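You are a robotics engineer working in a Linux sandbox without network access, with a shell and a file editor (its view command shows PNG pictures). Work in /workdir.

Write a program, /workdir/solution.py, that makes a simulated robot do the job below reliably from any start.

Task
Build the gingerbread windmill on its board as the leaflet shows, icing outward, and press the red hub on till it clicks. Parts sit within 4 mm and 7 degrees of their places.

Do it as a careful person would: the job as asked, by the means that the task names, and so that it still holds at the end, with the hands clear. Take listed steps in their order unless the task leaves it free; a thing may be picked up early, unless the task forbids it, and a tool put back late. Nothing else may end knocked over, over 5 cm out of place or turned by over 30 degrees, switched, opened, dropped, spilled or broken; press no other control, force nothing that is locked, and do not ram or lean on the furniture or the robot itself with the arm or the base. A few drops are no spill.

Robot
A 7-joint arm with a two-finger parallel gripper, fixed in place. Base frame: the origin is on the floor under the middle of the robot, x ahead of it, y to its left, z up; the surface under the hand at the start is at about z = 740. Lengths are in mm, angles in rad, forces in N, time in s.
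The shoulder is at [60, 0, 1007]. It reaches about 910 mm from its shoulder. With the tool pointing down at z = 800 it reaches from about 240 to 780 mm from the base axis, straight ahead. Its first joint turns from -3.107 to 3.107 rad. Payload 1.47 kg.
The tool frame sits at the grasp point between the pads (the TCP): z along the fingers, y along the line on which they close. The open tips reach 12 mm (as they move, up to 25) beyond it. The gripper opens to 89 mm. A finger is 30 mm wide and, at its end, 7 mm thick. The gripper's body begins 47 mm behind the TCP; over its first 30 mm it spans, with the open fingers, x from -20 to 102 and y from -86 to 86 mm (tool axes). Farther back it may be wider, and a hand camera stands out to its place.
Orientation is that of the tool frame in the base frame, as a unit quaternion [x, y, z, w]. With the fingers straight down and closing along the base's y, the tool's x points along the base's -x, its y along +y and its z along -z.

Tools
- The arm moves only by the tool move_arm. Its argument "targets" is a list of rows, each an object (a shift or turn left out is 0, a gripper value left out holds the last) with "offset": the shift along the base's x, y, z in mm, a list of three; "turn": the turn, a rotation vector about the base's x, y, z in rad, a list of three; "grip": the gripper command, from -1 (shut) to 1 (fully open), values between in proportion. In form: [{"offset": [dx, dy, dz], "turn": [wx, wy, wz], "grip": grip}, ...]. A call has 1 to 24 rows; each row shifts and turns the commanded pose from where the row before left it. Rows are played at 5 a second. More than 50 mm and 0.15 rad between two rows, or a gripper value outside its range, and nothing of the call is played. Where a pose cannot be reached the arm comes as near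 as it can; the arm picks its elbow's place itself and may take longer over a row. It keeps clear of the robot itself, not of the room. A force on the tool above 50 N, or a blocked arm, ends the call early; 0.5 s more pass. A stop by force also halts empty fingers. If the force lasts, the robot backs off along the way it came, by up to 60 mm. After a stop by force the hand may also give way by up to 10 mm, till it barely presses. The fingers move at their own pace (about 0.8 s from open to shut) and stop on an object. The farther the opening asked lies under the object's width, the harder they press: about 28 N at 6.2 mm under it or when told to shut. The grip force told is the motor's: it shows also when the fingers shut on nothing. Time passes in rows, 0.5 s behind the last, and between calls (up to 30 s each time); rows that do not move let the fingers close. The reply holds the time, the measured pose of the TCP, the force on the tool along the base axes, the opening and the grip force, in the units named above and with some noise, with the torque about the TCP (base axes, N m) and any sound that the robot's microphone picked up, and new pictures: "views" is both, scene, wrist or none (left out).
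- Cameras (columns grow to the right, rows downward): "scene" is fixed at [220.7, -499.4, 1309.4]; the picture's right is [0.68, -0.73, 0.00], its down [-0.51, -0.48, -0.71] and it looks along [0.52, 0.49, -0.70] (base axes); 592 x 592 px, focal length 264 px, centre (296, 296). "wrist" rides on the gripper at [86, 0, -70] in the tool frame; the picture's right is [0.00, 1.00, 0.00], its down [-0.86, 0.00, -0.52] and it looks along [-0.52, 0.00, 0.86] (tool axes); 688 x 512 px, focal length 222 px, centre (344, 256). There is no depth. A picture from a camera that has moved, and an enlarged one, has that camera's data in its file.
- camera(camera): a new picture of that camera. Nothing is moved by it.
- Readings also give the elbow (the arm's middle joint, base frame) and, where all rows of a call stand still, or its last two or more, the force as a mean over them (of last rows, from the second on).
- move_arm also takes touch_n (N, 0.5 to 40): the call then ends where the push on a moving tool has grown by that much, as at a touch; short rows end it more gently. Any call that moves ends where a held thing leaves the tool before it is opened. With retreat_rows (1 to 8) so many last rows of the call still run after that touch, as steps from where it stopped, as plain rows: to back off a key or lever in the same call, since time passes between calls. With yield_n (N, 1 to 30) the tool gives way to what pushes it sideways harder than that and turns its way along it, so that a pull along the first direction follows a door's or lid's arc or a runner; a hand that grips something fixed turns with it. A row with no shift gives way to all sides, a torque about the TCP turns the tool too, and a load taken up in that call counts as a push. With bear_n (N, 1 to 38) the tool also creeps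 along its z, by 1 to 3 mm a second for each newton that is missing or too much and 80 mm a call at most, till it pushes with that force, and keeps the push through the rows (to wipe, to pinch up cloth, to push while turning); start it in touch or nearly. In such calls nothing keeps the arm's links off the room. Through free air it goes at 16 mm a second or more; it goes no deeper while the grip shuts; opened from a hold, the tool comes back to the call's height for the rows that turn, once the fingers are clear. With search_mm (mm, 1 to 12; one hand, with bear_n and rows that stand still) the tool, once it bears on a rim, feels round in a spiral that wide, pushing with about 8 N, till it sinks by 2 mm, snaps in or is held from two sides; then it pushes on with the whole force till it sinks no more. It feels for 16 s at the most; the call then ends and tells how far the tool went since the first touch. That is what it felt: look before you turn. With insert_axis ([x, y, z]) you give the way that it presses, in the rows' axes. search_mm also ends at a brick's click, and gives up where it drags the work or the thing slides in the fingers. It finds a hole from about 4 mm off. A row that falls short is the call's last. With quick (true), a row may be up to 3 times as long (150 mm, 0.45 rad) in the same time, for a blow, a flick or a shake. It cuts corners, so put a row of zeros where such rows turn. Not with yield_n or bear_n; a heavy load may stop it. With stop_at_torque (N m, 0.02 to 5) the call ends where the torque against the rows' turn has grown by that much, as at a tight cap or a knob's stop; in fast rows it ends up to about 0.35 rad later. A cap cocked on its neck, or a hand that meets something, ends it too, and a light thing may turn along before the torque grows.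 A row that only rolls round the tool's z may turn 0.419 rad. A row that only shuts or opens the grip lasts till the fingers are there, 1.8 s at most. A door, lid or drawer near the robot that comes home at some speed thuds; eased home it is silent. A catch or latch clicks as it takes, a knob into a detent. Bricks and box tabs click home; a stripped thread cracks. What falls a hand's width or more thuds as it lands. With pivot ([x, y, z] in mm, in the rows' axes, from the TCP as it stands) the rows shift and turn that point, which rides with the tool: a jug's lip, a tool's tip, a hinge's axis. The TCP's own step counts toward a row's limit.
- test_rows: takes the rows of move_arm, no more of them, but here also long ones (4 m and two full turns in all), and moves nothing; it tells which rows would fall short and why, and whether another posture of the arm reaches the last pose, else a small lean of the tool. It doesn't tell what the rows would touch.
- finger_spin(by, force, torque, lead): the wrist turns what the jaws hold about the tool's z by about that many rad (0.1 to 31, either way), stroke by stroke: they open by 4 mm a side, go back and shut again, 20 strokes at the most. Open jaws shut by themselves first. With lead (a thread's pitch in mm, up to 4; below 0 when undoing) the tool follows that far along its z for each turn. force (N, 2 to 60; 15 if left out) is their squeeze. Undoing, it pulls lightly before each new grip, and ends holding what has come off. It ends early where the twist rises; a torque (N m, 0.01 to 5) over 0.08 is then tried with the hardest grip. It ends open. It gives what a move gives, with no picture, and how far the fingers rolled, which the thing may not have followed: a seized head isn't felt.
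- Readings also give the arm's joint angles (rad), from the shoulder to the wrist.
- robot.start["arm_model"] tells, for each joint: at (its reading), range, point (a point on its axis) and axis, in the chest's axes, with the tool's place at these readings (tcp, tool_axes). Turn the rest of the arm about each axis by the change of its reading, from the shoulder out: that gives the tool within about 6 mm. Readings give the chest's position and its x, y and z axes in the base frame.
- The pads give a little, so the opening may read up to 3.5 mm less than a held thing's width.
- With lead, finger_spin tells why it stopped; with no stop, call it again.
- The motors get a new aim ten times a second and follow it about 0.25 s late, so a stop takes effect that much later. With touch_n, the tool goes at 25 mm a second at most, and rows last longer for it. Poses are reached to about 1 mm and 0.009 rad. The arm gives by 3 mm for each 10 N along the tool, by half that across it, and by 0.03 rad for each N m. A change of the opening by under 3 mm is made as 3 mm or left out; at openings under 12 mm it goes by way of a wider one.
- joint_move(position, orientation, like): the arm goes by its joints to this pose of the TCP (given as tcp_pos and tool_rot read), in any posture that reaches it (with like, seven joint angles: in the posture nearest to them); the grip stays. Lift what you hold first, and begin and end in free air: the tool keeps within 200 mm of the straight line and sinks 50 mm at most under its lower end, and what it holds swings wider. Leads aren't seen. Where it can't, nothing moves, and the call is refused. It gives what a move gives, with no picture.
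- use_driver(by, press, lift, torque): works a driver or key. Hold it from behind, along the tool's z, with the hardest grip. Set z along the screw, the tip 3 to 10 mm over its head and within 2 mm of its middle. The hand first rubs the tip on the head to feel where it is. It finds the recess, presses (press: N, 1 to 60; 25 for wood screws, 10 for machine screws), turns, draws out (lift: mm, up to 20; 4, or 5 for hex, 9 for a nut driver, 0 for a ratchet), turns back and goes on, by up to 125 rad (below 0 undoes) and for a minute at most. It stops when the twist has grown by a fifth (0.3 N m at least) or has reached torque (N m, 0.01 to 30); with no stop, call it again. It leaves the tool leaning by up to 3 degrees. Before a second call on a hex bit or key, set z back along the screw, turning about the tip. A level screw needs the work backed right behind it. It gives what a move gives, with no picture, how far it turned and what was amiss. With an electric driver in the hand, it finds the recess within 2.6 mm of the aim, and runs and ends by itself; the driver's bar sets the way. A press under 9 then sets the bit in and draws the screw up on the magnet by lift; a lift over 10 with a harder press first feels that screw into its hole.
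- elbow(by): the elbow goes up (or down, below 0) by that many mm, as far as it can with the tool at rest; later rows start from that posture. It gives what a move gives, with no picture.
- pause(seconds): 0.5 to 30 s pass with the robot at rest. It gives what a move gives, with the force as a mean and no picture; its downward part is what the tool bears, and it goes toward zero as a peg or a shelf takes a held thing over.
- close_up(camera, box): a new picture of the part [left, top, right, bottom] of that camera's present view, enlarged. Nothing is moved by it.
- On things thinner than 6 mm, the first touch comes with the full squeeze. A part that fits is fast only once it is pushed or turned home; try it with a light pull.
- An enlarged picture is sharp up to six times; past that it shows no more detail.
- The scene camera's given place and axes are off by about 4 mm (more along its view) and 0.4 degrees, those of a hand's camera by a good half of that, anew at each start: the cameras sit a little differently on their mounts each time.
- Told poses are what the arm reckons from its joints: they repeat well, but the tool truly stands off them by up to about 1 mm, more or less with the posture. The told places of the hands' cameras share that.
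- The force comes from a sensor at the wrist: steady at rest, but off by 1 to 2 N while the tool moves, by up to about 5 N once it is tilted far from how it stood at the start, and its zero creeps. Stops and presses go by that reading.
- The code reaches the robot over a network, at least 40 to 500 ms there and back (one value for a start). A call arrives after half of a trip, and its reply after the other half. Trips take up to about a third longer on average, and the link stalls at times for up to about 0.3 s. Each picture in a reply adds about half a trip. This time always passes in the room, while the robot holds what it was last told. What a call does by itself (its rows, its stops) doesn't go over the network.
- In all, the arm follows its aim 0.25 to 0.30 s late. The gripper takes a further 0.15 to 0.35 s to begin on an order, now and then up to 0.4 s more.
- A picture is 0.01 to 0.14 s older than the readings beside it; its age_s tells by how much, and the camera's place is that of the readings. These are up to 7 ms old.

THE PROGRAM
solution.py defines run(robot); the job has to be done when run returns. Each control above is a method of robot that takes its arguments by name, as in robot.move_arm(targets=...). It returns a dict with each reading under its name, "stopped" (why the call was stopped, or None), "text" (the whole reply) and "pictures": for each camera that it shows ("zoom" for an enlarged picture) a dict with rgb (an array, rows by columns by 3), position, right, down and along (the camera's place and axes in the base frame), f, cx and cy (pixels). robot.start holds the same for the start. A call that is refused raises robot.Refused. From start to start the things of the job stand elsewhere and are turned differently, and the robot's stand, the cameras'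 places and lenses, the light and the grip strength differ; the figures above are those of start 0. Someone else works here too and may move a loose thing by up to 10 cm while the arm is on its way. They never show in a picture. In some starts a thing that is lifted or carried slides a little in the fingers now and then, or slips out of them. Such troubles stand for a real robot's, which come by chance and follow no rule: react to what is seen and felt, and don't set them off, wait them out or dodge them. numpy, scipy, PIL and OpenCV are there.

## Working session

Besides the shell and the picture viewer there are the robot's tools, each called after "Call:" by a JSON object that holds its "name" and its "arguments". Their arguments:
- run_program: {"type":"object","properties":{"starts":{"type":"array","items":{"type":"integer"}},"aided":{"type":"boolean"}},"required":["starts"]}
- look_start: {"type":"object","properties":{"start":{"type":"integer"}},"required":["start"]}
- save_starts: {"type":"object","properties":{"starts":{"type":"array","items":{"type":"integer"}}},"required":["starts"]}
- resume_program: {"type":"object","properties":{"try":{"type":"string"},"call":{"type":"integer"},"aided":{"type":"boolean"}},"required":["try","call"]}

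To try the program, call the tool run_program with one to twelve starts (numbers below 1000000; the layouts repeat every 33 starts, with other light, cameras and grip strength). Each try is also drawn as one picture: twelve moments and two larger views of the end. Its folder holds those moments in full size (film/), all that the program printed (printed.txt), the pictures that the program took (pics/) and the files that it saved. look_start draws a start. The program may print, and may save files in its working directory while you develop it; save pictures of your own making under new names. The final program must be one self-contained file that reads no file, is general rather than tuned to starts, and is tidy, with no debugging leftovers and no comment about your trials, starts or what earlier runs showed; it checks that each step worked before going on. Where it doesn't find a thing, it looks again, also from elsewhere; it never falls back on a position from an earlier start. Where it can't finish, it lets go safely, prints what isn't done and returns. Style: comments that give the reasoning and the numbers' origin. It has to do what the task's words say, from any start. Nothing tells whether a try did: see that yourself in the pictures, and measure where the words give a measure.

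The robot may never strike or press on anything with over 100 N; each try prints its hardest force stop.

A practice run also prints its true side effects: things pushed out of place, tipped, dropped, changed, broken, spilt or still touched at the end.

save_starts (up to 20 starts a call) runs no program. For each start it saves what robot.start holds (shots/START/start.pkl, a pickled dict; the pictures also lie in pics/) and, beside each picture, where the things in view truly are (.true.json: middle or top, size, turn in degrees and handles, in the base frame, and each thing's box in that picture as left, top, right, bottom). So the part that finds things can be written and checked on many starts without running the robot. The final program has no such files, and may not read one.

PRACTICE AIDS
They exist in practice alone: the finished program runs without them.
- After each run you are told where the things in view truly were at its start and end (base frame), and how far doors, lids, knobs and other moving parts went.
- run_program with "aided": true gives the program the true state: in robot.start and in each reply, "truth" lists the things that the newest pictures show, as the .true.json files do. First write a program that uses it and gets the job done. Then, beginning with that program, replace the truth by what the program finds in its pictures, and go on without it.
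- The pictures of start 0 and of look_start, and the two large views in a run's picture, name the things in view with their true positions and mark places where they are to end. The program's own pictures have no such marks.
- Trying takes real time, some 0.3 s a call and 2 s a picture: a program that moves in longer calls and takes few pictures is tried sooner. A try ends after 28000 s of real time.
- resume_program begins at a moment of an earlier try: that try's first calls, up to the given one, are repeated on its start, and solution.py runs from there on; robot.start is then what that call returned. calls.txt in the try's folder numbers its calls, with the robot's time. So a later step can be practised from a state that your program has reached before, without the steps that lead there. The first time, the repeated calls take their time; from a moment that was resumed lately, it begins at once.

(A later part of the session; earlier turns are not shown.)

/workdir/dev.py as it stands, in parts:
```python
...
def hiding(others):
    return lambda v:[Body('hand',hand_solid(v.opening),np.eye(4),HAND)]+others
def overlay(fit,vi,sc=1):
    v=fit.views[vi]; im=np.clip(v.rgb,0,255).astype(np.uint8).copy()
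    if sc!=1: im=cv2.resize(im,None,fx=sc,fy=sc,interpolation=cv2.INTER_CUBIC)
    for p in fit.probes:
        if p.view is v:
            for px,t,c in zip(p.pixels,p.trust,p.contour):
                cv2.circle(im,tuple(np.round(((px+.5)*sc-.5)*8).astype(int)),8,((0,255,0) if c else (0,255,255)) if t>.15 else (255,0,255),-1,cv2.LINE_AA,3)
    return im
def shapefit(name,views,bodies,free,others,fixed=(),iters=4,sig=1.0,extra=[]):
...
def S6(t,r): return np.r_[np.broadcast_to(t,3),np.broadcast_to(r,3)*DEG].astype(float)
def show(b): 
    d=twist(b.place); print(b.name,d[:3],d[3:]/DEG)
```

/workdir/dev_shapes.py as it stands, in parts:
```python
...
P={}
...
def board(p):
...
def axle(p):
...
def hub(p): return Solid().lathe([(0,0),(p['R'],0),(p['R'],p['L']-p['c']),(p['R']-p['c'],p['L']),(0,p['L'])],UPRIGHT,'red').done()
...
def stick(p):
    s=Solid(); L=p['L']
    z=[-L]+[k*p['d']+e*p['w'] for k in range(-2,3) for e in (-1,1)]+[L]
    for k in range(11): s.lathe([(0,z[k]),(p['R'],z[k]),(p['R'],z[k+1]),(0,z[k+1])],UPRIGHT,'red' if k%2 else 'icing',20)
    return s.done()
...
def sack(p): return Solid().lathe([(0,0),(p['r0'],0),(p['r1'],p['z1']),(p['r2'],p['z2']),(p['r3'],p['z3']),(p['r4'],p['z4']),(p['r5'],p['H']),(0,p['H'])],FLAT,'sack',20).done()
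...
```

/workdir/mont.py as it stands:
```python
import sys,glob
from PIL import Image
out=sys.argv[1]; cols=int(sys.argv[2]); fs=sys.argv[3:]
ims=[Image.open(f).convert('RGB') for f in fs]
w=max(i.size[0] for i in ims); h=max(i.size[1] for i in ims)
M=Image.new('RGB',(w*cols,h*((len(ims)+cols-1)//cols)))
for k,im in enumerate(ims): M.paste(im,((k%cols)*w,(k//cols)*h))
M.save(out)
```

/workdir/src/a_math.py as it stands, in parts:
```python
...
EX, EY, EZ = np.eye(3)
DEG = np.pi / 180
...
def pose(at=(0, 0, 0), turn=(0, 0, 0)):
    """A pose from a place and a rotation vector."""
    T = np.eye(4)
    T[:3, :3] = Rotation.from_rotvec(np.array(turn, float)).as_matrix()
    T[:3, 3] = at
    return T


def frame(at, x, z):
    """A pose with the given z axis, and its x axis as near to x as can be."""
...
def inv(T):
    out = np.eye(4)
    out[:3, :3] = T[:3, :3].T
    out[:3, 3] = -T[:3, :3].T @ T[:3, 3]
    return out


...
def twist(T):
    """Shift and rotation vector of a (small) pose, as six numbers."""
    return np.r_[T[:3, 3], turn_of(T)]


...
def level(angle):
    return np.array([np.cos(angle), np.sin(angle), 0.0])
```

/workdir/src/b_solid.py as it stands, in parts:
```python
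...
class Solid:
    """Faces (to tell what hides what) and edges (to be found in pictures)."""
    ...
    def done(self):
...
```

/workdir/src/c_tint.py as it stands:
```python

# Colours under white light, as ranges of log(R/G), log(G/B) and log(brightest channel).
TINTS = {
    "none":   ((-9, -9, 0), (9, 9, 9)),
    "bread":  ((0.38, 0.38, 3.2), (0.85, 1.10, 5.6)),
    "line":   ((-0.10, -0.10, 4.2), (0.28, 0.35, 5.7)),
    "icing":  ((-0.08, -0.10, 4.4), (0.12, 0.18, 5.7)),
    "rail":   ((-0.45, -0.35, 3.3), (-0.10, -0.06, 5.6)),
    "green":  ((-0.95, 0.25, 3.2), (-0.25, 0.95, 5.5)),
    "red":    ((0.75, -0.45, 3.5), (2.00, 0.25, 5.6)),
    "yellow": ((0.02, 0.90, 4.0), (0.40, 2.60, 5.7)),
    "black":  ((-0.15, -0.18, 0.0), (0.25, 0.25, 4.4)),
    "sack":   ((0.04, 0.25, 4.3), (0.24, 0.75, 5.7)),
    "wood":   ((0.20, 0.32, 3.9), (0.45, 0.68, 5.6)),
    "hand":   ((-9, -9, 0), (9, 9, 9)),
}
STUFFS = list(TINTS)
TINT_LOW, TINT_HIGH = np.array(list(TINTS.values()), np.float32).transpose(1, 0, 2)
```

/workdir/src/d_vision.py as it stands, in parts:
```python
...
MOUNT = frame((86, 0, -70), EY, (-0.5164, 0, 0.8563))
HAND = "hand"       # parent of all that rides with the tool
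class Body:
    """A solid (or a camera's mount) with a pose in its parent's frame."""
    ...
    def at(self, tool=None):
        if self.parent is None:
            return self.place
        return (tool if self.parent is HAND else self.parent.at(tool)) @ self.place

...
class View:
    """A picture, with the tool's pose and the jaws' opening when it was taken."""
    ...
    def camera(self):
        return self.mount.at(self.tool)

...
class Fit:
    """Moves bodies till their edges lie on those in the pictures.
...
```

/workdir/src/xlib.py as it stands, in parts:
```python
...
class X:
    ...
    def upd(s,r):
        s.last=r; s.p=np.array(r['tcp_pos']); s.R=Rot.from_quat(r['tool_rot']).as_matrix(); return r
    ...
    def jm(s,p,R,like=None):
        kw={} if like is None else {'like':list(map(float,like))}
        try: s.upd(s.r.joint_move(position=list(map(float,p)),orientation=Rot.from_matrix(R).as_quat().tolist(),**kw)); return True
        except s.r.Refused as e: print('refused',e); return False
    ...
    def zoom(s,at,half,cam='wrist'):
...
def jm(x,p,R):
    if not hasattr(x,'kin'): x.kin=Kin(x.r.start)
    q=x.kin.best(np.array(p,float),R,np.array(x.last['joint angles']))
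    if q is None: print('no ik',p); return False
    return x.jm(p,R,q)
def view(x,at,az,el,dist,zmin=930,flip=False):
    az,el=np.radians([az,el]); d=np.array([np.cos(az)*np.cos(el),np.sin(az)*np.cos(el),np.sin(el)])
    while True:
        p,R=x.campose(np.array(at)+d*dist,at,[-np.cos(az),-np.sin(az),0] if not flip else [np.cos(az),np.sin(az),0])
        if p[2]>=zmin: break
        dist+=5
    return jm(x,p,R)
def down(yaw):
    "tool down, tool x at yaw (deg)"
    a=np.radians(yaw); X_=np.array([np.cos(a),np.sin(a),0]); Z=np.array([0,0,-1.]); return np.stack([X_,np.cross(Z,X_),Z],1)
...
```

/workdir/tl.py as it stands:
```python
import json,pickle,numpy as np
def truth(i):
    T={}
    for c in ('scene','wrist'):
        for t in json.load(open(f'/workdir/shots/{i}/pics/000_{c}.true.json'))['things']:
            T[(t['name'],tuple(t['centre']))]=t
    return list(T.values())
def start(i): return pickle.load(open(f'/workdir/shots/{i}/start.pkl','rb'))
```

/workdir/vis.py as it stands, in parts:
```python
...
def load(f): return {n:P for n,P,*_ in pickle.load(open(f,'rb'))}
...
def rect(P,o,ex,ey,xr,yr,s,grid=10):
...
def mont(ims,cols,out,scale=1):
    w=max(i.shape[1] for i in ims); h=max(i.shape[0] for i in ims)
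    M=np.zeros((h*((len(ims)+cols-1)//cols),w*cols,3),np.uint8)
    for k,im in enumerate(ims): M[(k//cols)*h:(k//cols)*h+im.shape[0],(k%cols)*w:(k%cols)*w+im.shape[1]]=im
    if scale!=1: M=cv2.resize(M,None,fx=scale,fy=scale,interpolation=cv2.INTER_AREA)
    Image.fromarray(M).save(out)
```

View /workdir/v/a.png

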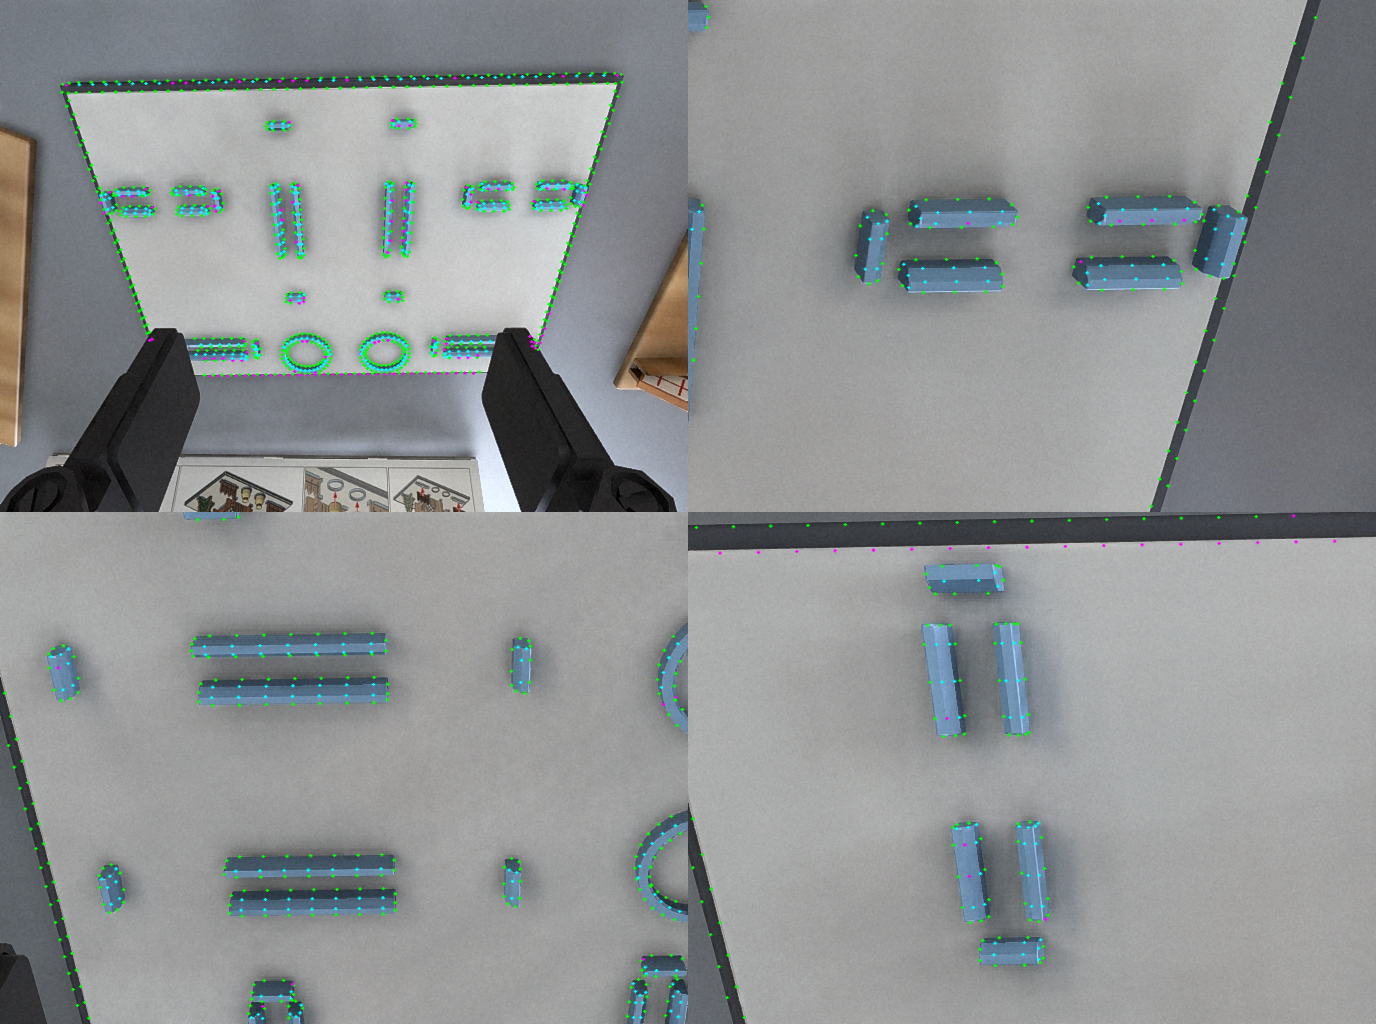

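```bash
cd /workdir; cat > m1.py <<'E'
from dev import *
A=pickle.load(open('runs/006_start0/L.pkl','rb'))
mount=Body('mount',None,MOUNT.copy(),HAND); w=np.array([1.08,.99,.93])
V={a[0]:View(a[1],mount,None,89,w) for a in A}
P['board'].update(T=14,it=.3,iw=146,id=106,rh=7,g=4.2,we=55.8,tx=108,to=17,tl=9,sl2=6,te=30.8,fx=103,fe=33.8,r0=15.4,r1=18.6,ch=4.8)
B=Body('board',board(P['board']),pose((455.5,43,754),EZ*91*DEG))
vs=[v for k,v in V.items() if k.startswith('board')]
fr={B:S6((2,2,2),(.1,.1,1)),mount:S6(3,.25)}
f=Fit(vs,[B],fr,hiding([]))
f=shapefit('board',vs,[B],fr,[],fixed=('W','D','wx','wy','ty','fy','cx','cy','fx','tx')); show(B); print(f.support[B],twist(inv(MOUNT)@mount.place)*[1,1,1,57.3,57.3,57.3])
parts={'wall':(473,494,748),'gable':(557,508,748),'roof':(473,344,748),'fork':(387,519,748),'point':(388,419,748),'fence':(388,319,748),'sail':(558,342,821.7)}
Bs={n:Body(n,globals()[n](P[n]),pose(c,EZ*-90*DEG)) for n,c in parts.items()}
racks=[Body('rack',Solid().box((-70 if n=='sail' else -Bs[n].solid.high[0]+3,70 if n=='sail' else Bs[n].solid.high[0]-3),(-9,9),(0,17 if n in('wall','gable','roof','sail') else 12),'wood').done(),pose((c[0],c[1],748),EZ*-90*DEG)) for n,c in parts.items()]
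D={a[0]:a for a in pickle.load(open('runs/007_start0/L.pkl','rb'))}
D.update({a[0]:a for a in pickle.load(open('runs/008_start0/L.pkl','rb'))})
ims=[]
for n,b in Bs.items():
    vs=[v for k,v in V.items() if k.startswith(n)]
    oth=list(Bs.values())+racks
    f=Fit(vs,[b],{b:S6(1.5,.5)},hiding(oth)); 
    bodies=[b]; free={b:S6(1.5,.5)}
    h=P[n].get('H',140)
    for yaw in (-47,133):
        _,Pc,p,R,q,op=D[f'{n}_{yaw}']; T=np.eye(4); T[:3,:3]=R; T[:3,3]=p
        m=Body('m',None,frame(Pc['position'],Pc['right'],Pc['along'])); v=View(Pc,m,T,7)
        hb=Body(n,b.solid,frame((55 if n=='sail' else 0,0,(h+5 if n!='sail' else 71.3)+3),EX,-EZ),HAND)
        g=Fit([v],[hb],{hb:S6(3,1)},hiding([]))
        hb.place=hb.at(T); hb.parent=None
        # park each such view far from the others
        off=pose((0,0,3000+yaw*10)); hb.place=off@hb.place; m.place=off@m.place; v.tool=off@T
        vs.append(v); bodies.append(hb); free[hb]=S6(3,1)
    f=shapefit(n,vs,bodies,free,[o for o in oth if o is not b],fixed=('W','t')); show(b); print([round(f.support[x],2) for x in bodies])
    ims.append(overlay(f,len(vs)-2)[:512]); 
mont(ims,4,'v/a.png',.8)
pickle.dump((mount.place,w,P),open('cal0.pkl','wb'))
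E
time python3 m1.py
```

```text
board T=12.33(0.5) it=3.15 iw=145.70 id=105.80 rw=3.93 rh=6.87 rc=1.73 rv=2.57 g=4.12 wl=23.89 sl=6.02 we=55.83 to=17.02 tl=8.93 sl2=6.02 te=30.82 fl=27.91 fe=33.77 r0=15.37 r1=18.59 ch=4.73
board [455.96  43.1  754.63] [ 0.02  0.1  91.  ]
0.9123092866125017 [ 0.73 -1.34 -4.13 -0.03  0.02 -0.07]
wall lw=1.53 lh=0.93 le=0.67 H=100.03 sx=36.08 sg=4.22 cw=1.90 ch=4.21(0.3) sz=48.88 w1=35.10 w2=72.21 ww=11.03 d0=44.81 d1=51.49 dz=16.04 dd=12.04
wall [473.16 493.79 748.21] [ -0.04  -0.25 -89.81]
[np.float64(0.9), np.float64(0.88), np.float64(0.81)]
gable lw=1.50 lh=0.95 le=0.64 H=149.78(0.3) sx=34.08 sg=4.27 cw=1.90(0.4) ch=3.92(0.6) sz=50.59 e=85.99(0.3) x1=66.37 z1=99.54(0.3) x2=61.65 z2=104.20(0.3) x3=56.28 z3=98.14(0.3) x4=4.63 hh=6.00 hz=118.39(0.3) w1=76.02 ww=11.02 dr=14.05 d0=4.20(0.4) d1=33.95 px=5.01 pz=42.81(0.4)
gable [557.71 507.49 748.53] [  0.03  -0.04 -89.83]
[np.float64(0.87), np.float64(0.89), np.float64(0.83)]
roof lw=1.68 lh=0.82 le=-0.01(0.7) H=73.66 zc=37.11 X=44.04(0.5) Z=30.94(0.5) sp=20.03
roof [473.58 343.71 748.79] [ -0.05  -0.2  -89.67]
[np.float64(0.91), np.float64(0.89), np.float64(0.81)]
fork lw=1.31 lh=0.75 le=0.02(0.4) z0=9.31 x1=21.78 z1=29.76 x2=26.75 x3=15.78 z2=51.70 x4=19.76 sg=4.25 cw=1.84 ch=3.78(0.4) gh=0.34 lx=8.14(0.3) a0=19.59 b0=11.69 x_0=25.08(0.4) a1=27.51 b1=19.63(0.3) x_1=20.10(0.3) a2=41.43 b2=33.52 x_2=21.12(0.3) a3=62.44(0.4) b3=54.59(0.4) x_3=15.07(0.3) in=1.34 H=71.41 x5=10.94 sz=36.91
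fork [387.47 518.46 748.79] [ -0.1   -0.02 -89.57]
[np.float64(0.82), np.float64(0.9), np.float64(0.91)]
point lw=1.26 lh=0.83 le=0.03(0.3) z0=9.50 x1=21.80 z1=29.89 x2=26.78 x3=15.78 z2=51.86 x4=20.12 sg=4.24 cw=2.09(0.3) ch=3.80(0.6) gh=0.42 lx=8.19(0.3) a0=19.61 b0=11.78 x_0=25.06(0.4) a1=27.58 b1=19.72 x_1=20.08(0.3) a2=41.55 b2=33.68 x_2=21.07(0.3) a3=62.48(0.3) b3=54.66(0.3) x_3=15.09(0.3) in=1.38 H=92.79 sz=38.33
point [387.98 418.43 748.93] [ -0.09  -0.05 -89.47]
[np.float64(0.81), np.float64(0.94), np.float64(0.94)]
fence lw=1.57 lh=0.86 le=-0.06(0.5) pw=5.88 z0=25.27 z1=35.36 H=42.24 l0=10.64(0.5) l1=35.54(0.5) lx=30.04(0.5) lz=19.78
fence [388.47 318.53 749.36] [ -0.09   0.14 -89.62]
[np.float64(0.91), np.float64(0.81), np.float64(0.83)]
sail lw=1.35 lh=0.40 le=-0.53(0.5) hh=5.98 r0=11.36 w0=6.70 r1=24.03 r2=28.14 w1=13.72 r3=89.70 c0=30.83 c1=88.07 cw=12.15 gh=0.07 l0=15.47(0.5) l1=86.53(0.5) k0=39.96 kd=12.99 kw=10.90(0.5)
sail [558.37 341.32 822.18] [ -0.17  -0.08 -89.75]
[np.float64(0.69), np.float64(0.89), np.float64(0.87)]
real	0m22.770s
user	0m28.168s
sys	0m1.166s
```

```bash
cd /workdir
cat > m2.py <<'E'
from dev import *
A=pickle.load(open('runs/006_start0/L.pkl','rb'))
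mp,w,PP=pickle.load(open('cal0.pkl','rb'))
mount=Body('mount',None,mp,HAND)
V={a[0]:View(a[1],mount,None,89,w) for a in A}
Rz=pose(turn=EZ*-114*DEG)
ax=Body('axle',axle(P['axle']),pose((440,-205,766))@Rz@pose(turn=EX*.1)@pose((0,-24,0)))
st=Body('stick',stick(P['stick']),pose((413,-269,760))@Rz)
hb=Body('hub',hub(P['hub']),pose((343,-303,764))@Rz@pose((0,8,0)))
ims=[]
for b,k,fx in ((ax,'axle',()),(st,'candy',()),(hb,'hub',())):
    vs=[v for n,v in V.items() if n.startswith(k)]
    fr={b:S6(2,(2,1 if b is ax else .01,1.5))}
    f=Fit(vs,[b],fr,hiding([])); 
    f=shapefit(b.name,vs,[b],fr,[],fixed=fx,sig=2,iters=5); print(f.support[b]); d=twist(inv(Rz)@b.place); print(b.place[:3,3],d[3:]/DEG)
    ims+=[overlay(f,i) for i in (1,3)]
mont(ims,3,'v/a.png',.85)
E
python3 m2.py
cat > src/e1.py <<'E'
def run(robot):
    x=X(robot)
    L=[]; seen={}
    def shot(name,at,half,cam='wrist'):
        P=x.zoom(at,half,cam); L.append((name,dict(P),x.p.copy(),x.R.copy(),x.last['joint angles'],x.last['opening']))
    def tr():
        for t in robot.camera(camera='wrist').get('truth',[]):
            if 'ginger' not in t['name']: seen[t['name'],tuple(t['centre'])]=t
    for az,el in ((-10,60),(90,35),(-60,35)):
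        if view(x,[255,220,760],az,el,150,zmin=850): shot(f'sack_{az}',[255,220,760],32); tr()
    for nm,c in (('A',[440,420,750]),('B',[462,-337,750])):
        for az,el in ((180,65),(90 if nm=='B' else -90,65),(20,85)):
            if view(x,c,az,el,330,zmin=950): shot(f'tray{nm}_{az}',c,230); tr()
    if view(x,[343,-303,764],-10,50,200,zmin=880): shot('hubhole',[343,-303,764],30); tr()
    for t in seen.values(): print(t)
    # how the arm follows small steps
    jm(x,[450,0,950],down(90)); robot.pause(seconds=1)
    for row in ({},{'offset':[0.3,0,0]},{'offset':[0.3,0,0]},{'offset':[0.3,0,0]},{'offset':[-0.3,0,0]},{'offset':[-0.6,0,0]},{'offset':[0,0,-30]},{},{'offset':[0,0,30]},{},{'offset':[0,30,0]},{},{'offset':[0,-30,0]},{},{'turn':[.004,0,0]},{'turn':[.004,0,0]},{'turn':[-.008,0,0]}):
        x.upd(robot.move_arm(targets=[row])); print(row,x.last['t'],x.p,Rot.from_matrix(x.R@down(90).T).as_rotvec()*1000)
    print(x.last['text'])
    print(robot.test_rows(targets=[{'offset':[300,0,0]},{'offset':[100,0,0]}]))
    pickle.dump(L,open('L.pkl','wb'))
E
cat src/xlib.py src/e1.py > solution.py
```

```text
axle h=5.01 c=2.26(0.4) cl=3.69(0.3) L=86.16(0.3) C=20.75 R=11.99 S=29.58(0.3) cl2=0.47(0.3) c2=1.95(1.4) r=3.90 E=40.79(0.3)
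0.7312384669236105
[ 420.45 -195.76  763.44] [ 8.83  0.09 -0.11]
stick R=8.03 L=49.75 d=18.03 w=3.95
0.8465953006780822
[ 414.38 -269.31  760.6 ] [-0.11  0.   -0.12]
hub R=11.81 L=16.29(0.3) c=0.82(0.4)
0.775273075956592
[ 351.89 -306.86  765.16] [ 1.9  -0.01  0.99]
```

View /workdir/v/a.png

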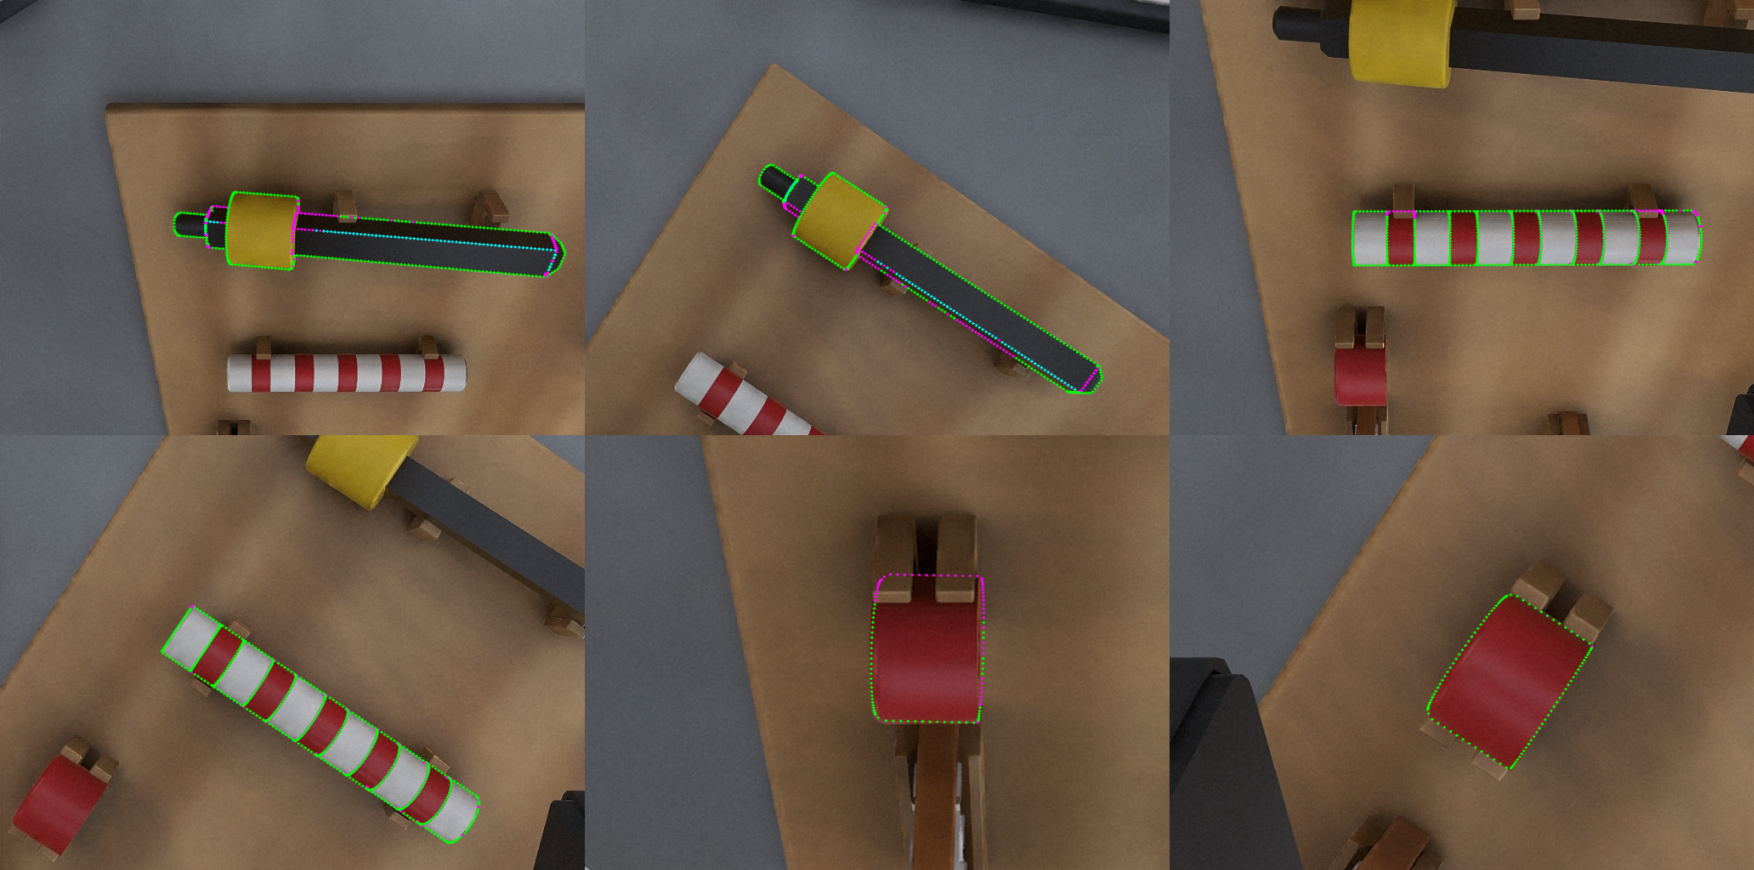

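Call:
{"name": "run_program", "arguments": {"starts": [0], "aided": true}}

```text
start 0: the program ran to its end; ended at 64 s after 50 calls; force stops 0; side effects: none; picture: runs/009_start0/film.png
truly, at the start (base frame, mm): iced windmill board middle [455.0, 43.0, 750.0], turned 91.0 degrees; gingerbread wall middle [473.0, 494.0, 798.0], turned -90.0 degrees; gingerbread gable middle [557.0, 508.0, 823.0], turned -90.0 degrees; gingerbread roof middle [473.0, 344.0, 785.0], turned -90.0 degrees; forked gingerbread tree middle [387.0, 519.0, 784.0], turned -90.0 degrees; pointed gingerbread tree middle [388.0, 419.0, 794.0], turned -90.0 degrees; gingerbread fence middle [388.0, 319.0, 769.0], turned -90.0 degrees; marzipan sack middle [680.0, 412.0, 759.0], turned -41.0 degrees; gingerbread wall middle [610.0, -320.0, 798.0], turned -114.0 degrees; gingerbread gable middle [546.0, -461.0, 823.0], turned -114.0 degrees; gingerbread roof middle [469.0, -426.0, 785.0], turned -114.0 degrees; forked gingerbread tree middle [530.0, -290.0, 784.0], turned -114.0 degrees; pointed gingerbread tree middle [383.0, -410.0, 794.0], turned -114.0 degrees; gingerbread fence middle [314.0, -367.0, 769.0], turned -114.0 degrees; marzipan sack middle [255.0, 220.0, 759.0], turned -117.0 degrees; gingerbread sail cross middle [558.0, 342.0, 822.0], turned -90.0 degrees
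truly, at the end (base frame, mm): iced windmill board middle [455.0, 43.0, 750.0], turned 91.0 degrees; gingerbread wall middle [473.0, 494.0, 798.0], turned -90.0 degrees; gingerbread gable middle [557.0, 508.0, 823.0], turned -90.0 degrees; gingerbread roof middle [473.0, 344.0, 785.0], turned -90.0 degrees; forked gingerbread tree middle [387.0, 519.0, 784.0], turned -90.0 degrees; pointed gingerbread tree middle [388.0, 419.0, 794.0], turned -90.0 degrees; gingerbread fence middle [388.0, 319.0, 769.0], turned -90.0 degrees; gingerbread wall middle [610.0, -320.0, 798.0], turned -114.0 degrees; gingerbread gable middle [546.0, -461.0, 823.0], turned -114.0 degrees; gingerbread roof middle [469.0, -426.0, 785.0], turned -114.0 degrees; forked gingerbread tree middle [530.0, -290.0, 784.0], turned -114.0 degrees; pointed gingerbread tree middle [383.0, -410.0, 794.0], turned -114.0 degrees; gingerbread fence middle [314.0, -367.0, 769.0], turned -114.0 degrees; marzipan sack middle [255.0, 220.0, 759.0], turned -117.0 degrees; gingerbread sail cross middle [558.0, 342.0, 822.0], turned -90.0 degrees; liquorice axle middle [440.0, -205.0, 766.0], turned -114.0 degrees
ched; short by 94.0 mm and 0.0 rad; no clear posture reaches the last pose from here)', 'truth': [{'name': 'iced windmill board', 'centre': [455.0, 43.0, 750.0], 'size': [300.0, 220.0, 21.0], 'yaw': 91.0, 'tilt': 0, 'foot_top_z': [740.0, 761.0]}, {'name': 'gingerbread wall', 'centre': [473.0, 494.0, 798.0], 'size': [110.0, 7.0, 100.0], 'yaw': -90.0, 'tilt': 0, 'foot_top_z': [748.0, 848.0]}, {'name': 'gingerbread gable', 'centre': [557.0, 508.0, 823.0], 'size': [133.0, 7.0, 150.0], 'yaw': -90.0, 'tilt': 0, 'foot_top_z': [748.0, 898.0]}, {'name': 'gingerbread roof', 'centre': [473.0, 344.0, 785.0], 'size':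 [100.0, 7.0, 74.0], 'yaw': -90.0, 'tilt': 0, 'foot_top_z': [748.0, 822.0]}, {'name': 'forked gingerbread tree', 'centre': [387.0, 519.0, 784.0], 'size': [60.0, 7.0, 72.0], 'yaw': -90.0, 'tilt': 0, 'foot_top_z': [748.0, 820.0]}, {'name': 'pointed gingerbread tree', 'centre': [388.0, 419.0, 794.0], 'size': [60.0, 7.0, 92.0], 'yaw': -90.0, 'tilt': 0, 'foot_top_z': [748.0, 840.0]}, {'name': 'gingerbread fence', 'centre': [388.0, 319.0, 769.0], 'size': [66.0, 7.0, 43.0], 'yaw': -90.0, 'tilt': 0, 'foot_top_z': [748.0, 791.0]}, {'name': 'marzipan sack', 'centre': [680.0, 412.0, 759.0], 'size': [28.0, 28.0, 38.0], 'yaw': -41.0, 'tilt': 0, 'foot_top_z': [740.0, 778.0]}, {'name': 'gingerbread wall', 'centre': [610.0, -320.0, 798.0], 'size': [110.0, 7.0, 100.0], 'yaw': -114.0, 'tilt': 0, 'foot_top_z': [748.0, 848.0]}, {'name': 'gingerbread gable', 'centre': [546.0, -461.0, 823.0], 'size': [133.0, 7.0, 150.0], 'yaw': -114.0, 'tilt': 0, 'foot_top_z': [748.0, 898.0]}, {'name': 'gingerbread roof', 'centre': [469.0, -426.0, 785.0], 'size': [100.0, 7.0, 74.0], 'yaw': -114.0, 'tilt': 0, 'foot_top_z': [748.0, 822.0]}, {'name': 'forked gingerbread tree', 'centre': [530.0, -290.0, 784.0], 'size': [60.0, 7.0, 72.0], 'yaw': -114.0, 'tilt': 0, 'foot_top_z': [748.0, 820.0]}, {'name': 'pointed gingerbread tree', 'centre': [383.0, -410.0, 794.0], 'size': [60.0, 7.0, 92.0], 'yaw': -114.0, 'tilt': 0, 'foot_top_z': [748.0, 840.0]}, {'name': 'gingerbread fence', 'centre': [314.0, -367.0, 769.0], 'size': [66.0, 7.0, 43.0], 'yaw': -114.0, 'tilt': 0, 'foot_top_z': [748.0, 791.0]}, {'name': 'marzipan sack', 'centre': [255.0, 220.0, 759.0], 'size': [28.0, 28.0, 38.0], 'yaw': -117.0, 'tilt': 0, 'foot_top_z': [740.0, 778.0]}, {'name': 'gingerbread sail cross', 'centre': [558.0, 342.0, 822.0], 'size': [147.0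, 7.0, 147.0], 'yaw': -90.0, 'tilt': 0, 'foot_top_z': [748.0, 895.0]}], 'pictures': {}}
```

```bash
cd /workdir; cut -c1-330 runs/009_start0/printed.txt | sed "s/'foot_top_z.*//"; cat > m3.py <<'E'
from dev import *
import vis
A=pickle.load(open('runs/009_start0/L.pkl','rb'))
mp,w,PP=pickle.load(open('cal0.pkl','rb'))
mount=Body('mount',None,mp,HAND)
V={a[0]:View(a[1],mount,None,89,w) for a in A}; print(list(V))
def pic(v):
    C=v.camera(); return dict(position=C[:3,3],right=C[:3,0],down=C[:3,1],along=C[:3,2],f=v.f,cx=v.centre[0],cy=v.centre[1],rgb=np.clip(v.rgb,0,255).astype(np.uint8))
ims=[]
for k,c,a in (('trayA_20',(557.5,507.7,748),-89.8),('trayB_20',(546,-461,748),-114)):
    ims.append(vis.rect(pic(V[k]),c,level(a*DEG),level((a+90)*DEG),(-80,260) if 'A' in k else (-270,70),(-310,50),2.6,20))
mont(ims,2,'v/a.png')
b=Body('sack',sack(P['sack']),pose((255,220,740)))
vs=[v for n,v in V.items() if n.startswith('sack')]; fr={b:S6((2,2,.3),.01)}
f=Fit(vs,[b],fr,hiding([])); f=shapefit('sack',vs,[b],fr,[],sig=2,iters=6); print(f.support[b]); show(b)
mont([overlay(f,i)[::-1,100:-100] for i in (0,1)]+[pic(V['hubhole'])['rgb'][::-1,100:-100]],3,'v/b.png',.8)
E
python3 m3.py
```

```text
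{'name': 'iced windmill board', 'centre': [455.0, 43.0, 750.0], 'size': [300.0, 220.0, 21.0], 'yaw': 91.0, 'tilt': 0, 
{'name': 'marzipan sack', 'centre': [680.0, 412.0, 759.0], 'size': [28.0, 28.0, 38.0], 'yaw': -41.0, 'tilt': 0, 
{'name': 'marzipan sack', 'centre': [255.0, 220.0, 759.0], 'size': [28.0, 28.0, 38.0], 'yaw': -117.0, 'tilt': 0, 
{} 48.5 [449.8   0.  949.5] [-4.24  1.41  1.41]
{'offset': [0.3, 0, 0]} 49.5 [449.7   0.  949.6] [-4.24  1.41  1.41]
{'offset': [0.3, 0, 0]} 50.4 [451.3   0.1 949.4] [-4.24  1.41  1.41]
{'offset': [0.3, 0, 0]} 51.4 [451.2   0.1 949.4] [-4.24  1.41  1.41]
{'offset': [-0.3, 0, 0]} 52.3 [451.2   0.1 949.4] [-4.24  1.41  1.41]
{'offset': [-0.6, 0, 0]} 53.2 [449.7   0.1 949.5] [-4.24  1.41  1.41]
{'offset': [0, 0, -30]} 54.2 [449.2   0.1 919.4] [0.   2.83 1.41]
{} 55.1 [450.1  -0.3 920.1] [ 2.83 -0.    1.41]
{'offset': [0, 0, 30]} 56.1 [449.7   0.5 949.8] [ 2.83 -0.    1.41]
{} 57.0 [449.9   0.5 949.7] [ 2.83 -0.    1.41]
{'offset': [0, 30, 0]} 58.0 [449.9  29.7 949.7] [0. 0. 0.]
{} 58.9 [449.9  29.5 949.7] [ 2.83 -0.    1.41]
{'offset': [0, -30, 0]} 59.8 [449.7  -0.  949.8] [ 2.83 -0.    1.41]
{} 60.8 [449.7   0.5 949.9] [ 2.83 -0.    1.41]
{'turn': [0.004, 0, 0]} 61.8 [449.7   0.5 949.9] [ 2.83 -0.    1.41]
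{'turn': [0.004, 0, 0]} 62.7 [449.7   0.5 949.9] [ 2.83 -0.    1.41]
{'turn': [-0.008, 0, 0]} 63.6 [449.7   0.5 949.9] [ 2.83 -0.    1.41]
t: 63.6
tcp_pos: [449.7, 0.5, 949.9]
tool_rot: [0.707, 0.708, 0.001, -0.001]
ft_force: [-0.2, -0.1, -0.3]
torque: [0.01, -0.04, 0.0]
opening: 88.8
finger_force: 0.0
joint angles: [0.01, -0.246, -0.01, 2.351, -0.002, 1.038, -1.571]
elbow: [39.2, -0.9, 1304.0]
joints allow a turn about the tool's z of: [5.411, -1.571]
chest position: [-0.1, 0.0, 1006.8]
chest axes: [[1.0, 0.0, 0.0], [0.0, 1.0, 0.0], [0.0, 0.0, 1.0]]
{'stopped': None, 'text': 'would fall short: row 2 (row 2: the arm is stretched; short by 94.0 mm and 0.0 rad; no clear posture reaches the last pose from here)', 'would fall short': 'row 2 (row 2: the arm is stretched; short by 94.0 mm and 0.0 rad; no clear posture reaches the last pose from here)', 'truth': [{'name': 'iced win
['sack_-10', 'sack_90', 'sack_-60', 'trayA_180', 'trayA_-90', 'trayA_20', 'trayB_180', 'trayB_90', 'trayB_20', 'hubhole']
sack r0=12.77(0.3) r1=14.25 z1=3.16(0.6) r2=14.21 z2=20.23(0.6) r3=10.89(0.8) z3=27.00(1.4) r4=6.90(0.3) z4=32.69(0.5) r5=9.60 H=37.92(0.3)
0.9593175125523064
sack [255.46 219.07 740.7 ] [-0.  0.  0.]
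```

View /workdir/v/a.png

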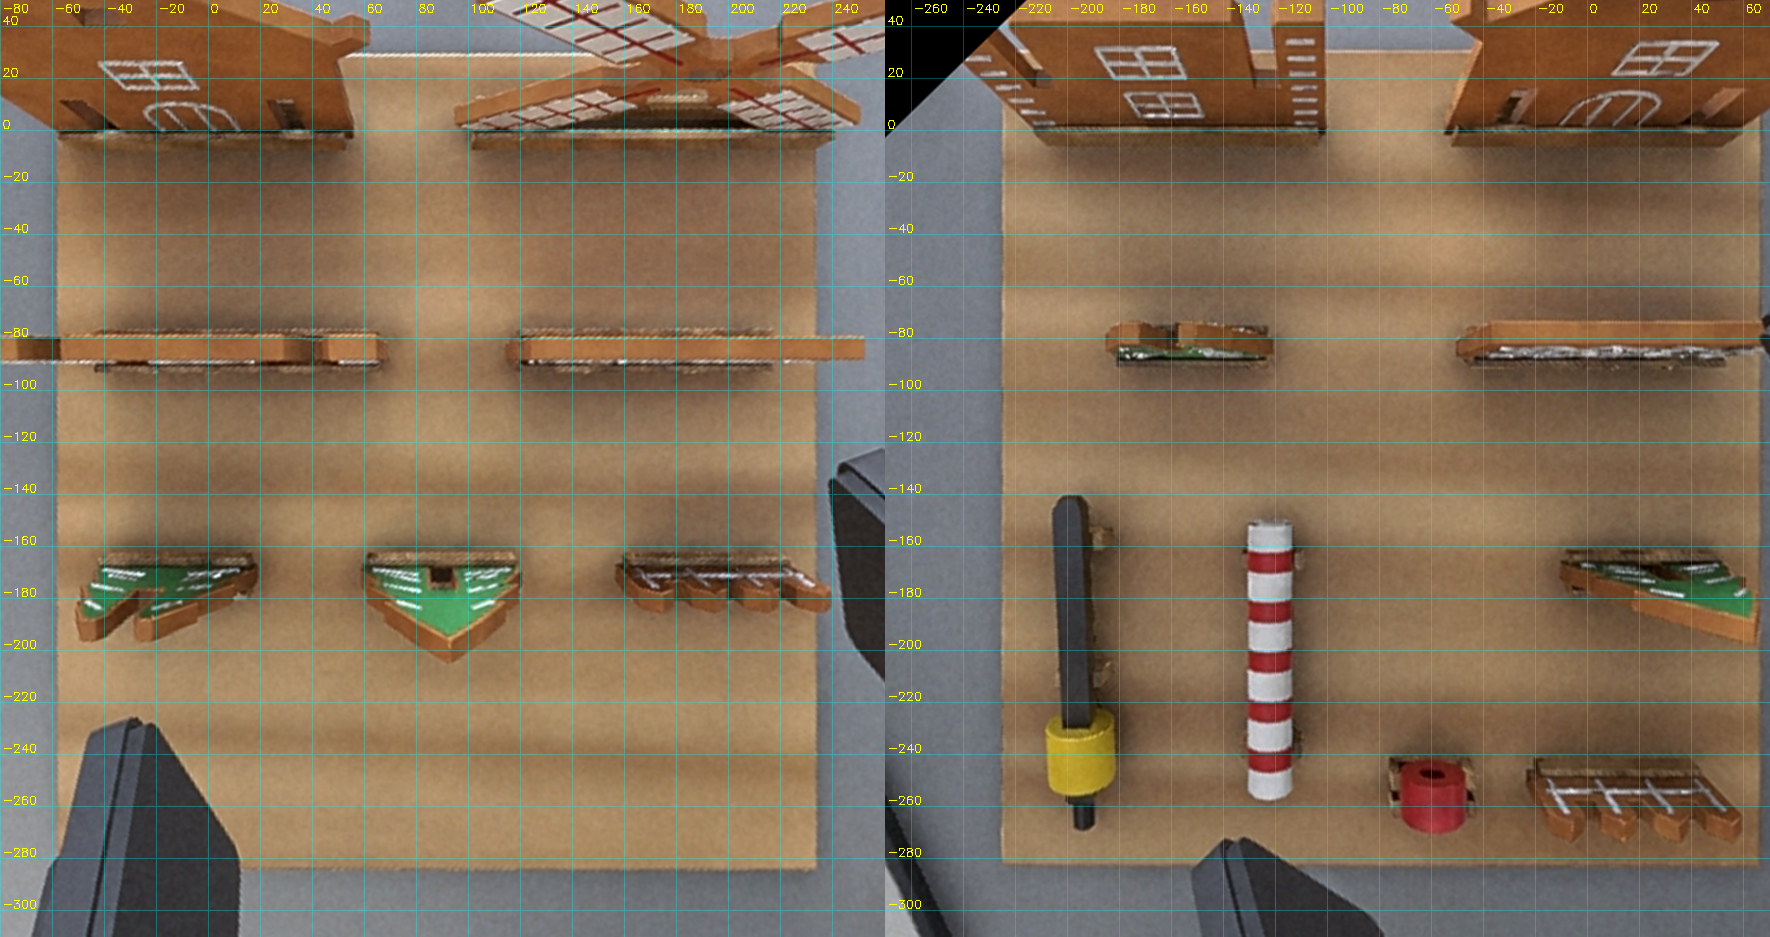

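View /workdir/v/b.png

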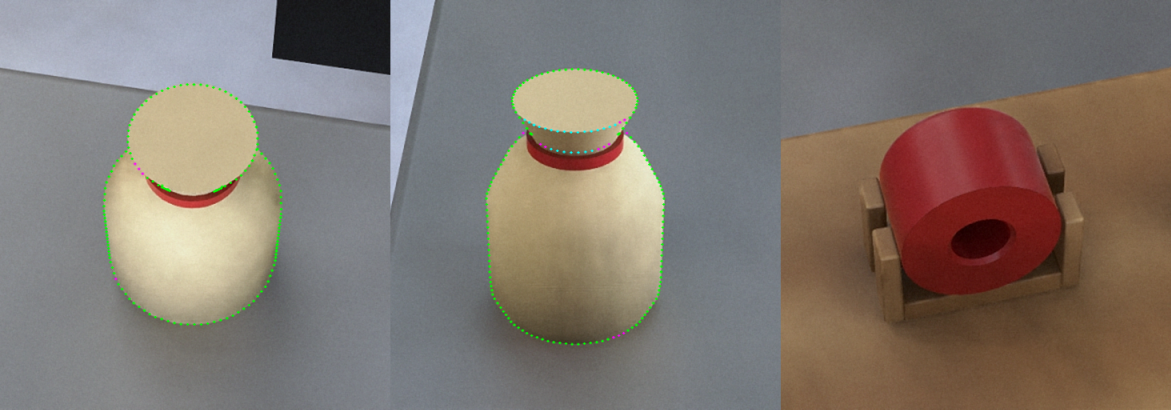

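```bash
cd /workdir
python3 - <<'E'
from tl import *
from vis import *
import collections
rel=collections.defaultdict(list)
for i in range(33):
    T=truth(i)
    sail=[t for t in T if 'sail' in t['name']][0]
    gs=sorted([t for t in T if 'gable' in t['name']],key=lambda g:np.linalg.norm(np.subtract(g['centre'],sail['centre'])))
    for k,g in enumerate(gs):
        own=[t for t in T if 'ginger' in t['name'] and min(gs,key=lambda q:np.linalg.norm(np.subtract(q['centre'],t['centre']))) is g]
        for t,u in ((t,u) for t in own for u in own if u is g):
            rel[k,t['name']].append((np.linalg.norm(np.subtract(t['centre'],u['centre'])[:2]),t['yaw']-g['yaw'],t['tilt']))
for k,v in rel.items(): print(k,len(v),np.min(v,0).round(1),np.max(v,0).round(1))
mont([start(i)['pictures']['scene']['rgb'] for i in range(6,33)][:24],6,'v/a.png',.55)
E
python3 mont.py v/b.png 2 runs/009_start0/film/03*.png runs/009_start0/film/07*.png; python3 -c "
from PIL import Image; i=Image.open('/workdir/v/b.png'); print(i.size)"
```

```text
(0, 'gingerbread wall') 33 [85.2  0.   0. ] [86.6  0.   0. ]
(0, 'gingerbread gable') 33 [0. 0. 0.] [0. 0. 0.]
(0, 'gingerbread roof') 33 [183.   0.   0.] [184.7   0.    0. ]
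(0, 'forked gingerbread tree') 33 [169.4   0.    0. ] [171.2   0.    0. ]
(0, 'pointed gingerbread tree') 33 [190.5   0.    0. ] [192.3   0.    0. ]
(0, 'gingerbread fence') 33 [252.8   0.    0. ] [254.5   0.    0. ]
(0, 'gingerbread sail cross') 33 [165.3   0.    0. ] [166.9   0.    0. ]
(1, 'gingerbread wall') 33 [154.3   0.    0. ] [155.6   0.    0. ]
(1, 'gingerbread gable') 33 [0. 0. 0.] [0. 0. 0.]
(1, 'gingerbread roof') 33 [84.5  0.   0. ] [85.6  0.   0. ]
(1, 'forked gingerbread tree') 33 [171.6   0.    0. ] [173.1   0.    0. ]
(1, 'pointed gingerbread tree') 33 [170.4   0.    0. ] [172.   0.   0.]
(1, 'gingerbread fence') 33 [249.5   0.    0. ] [251.   0.   0.]
(1280, 400)
```

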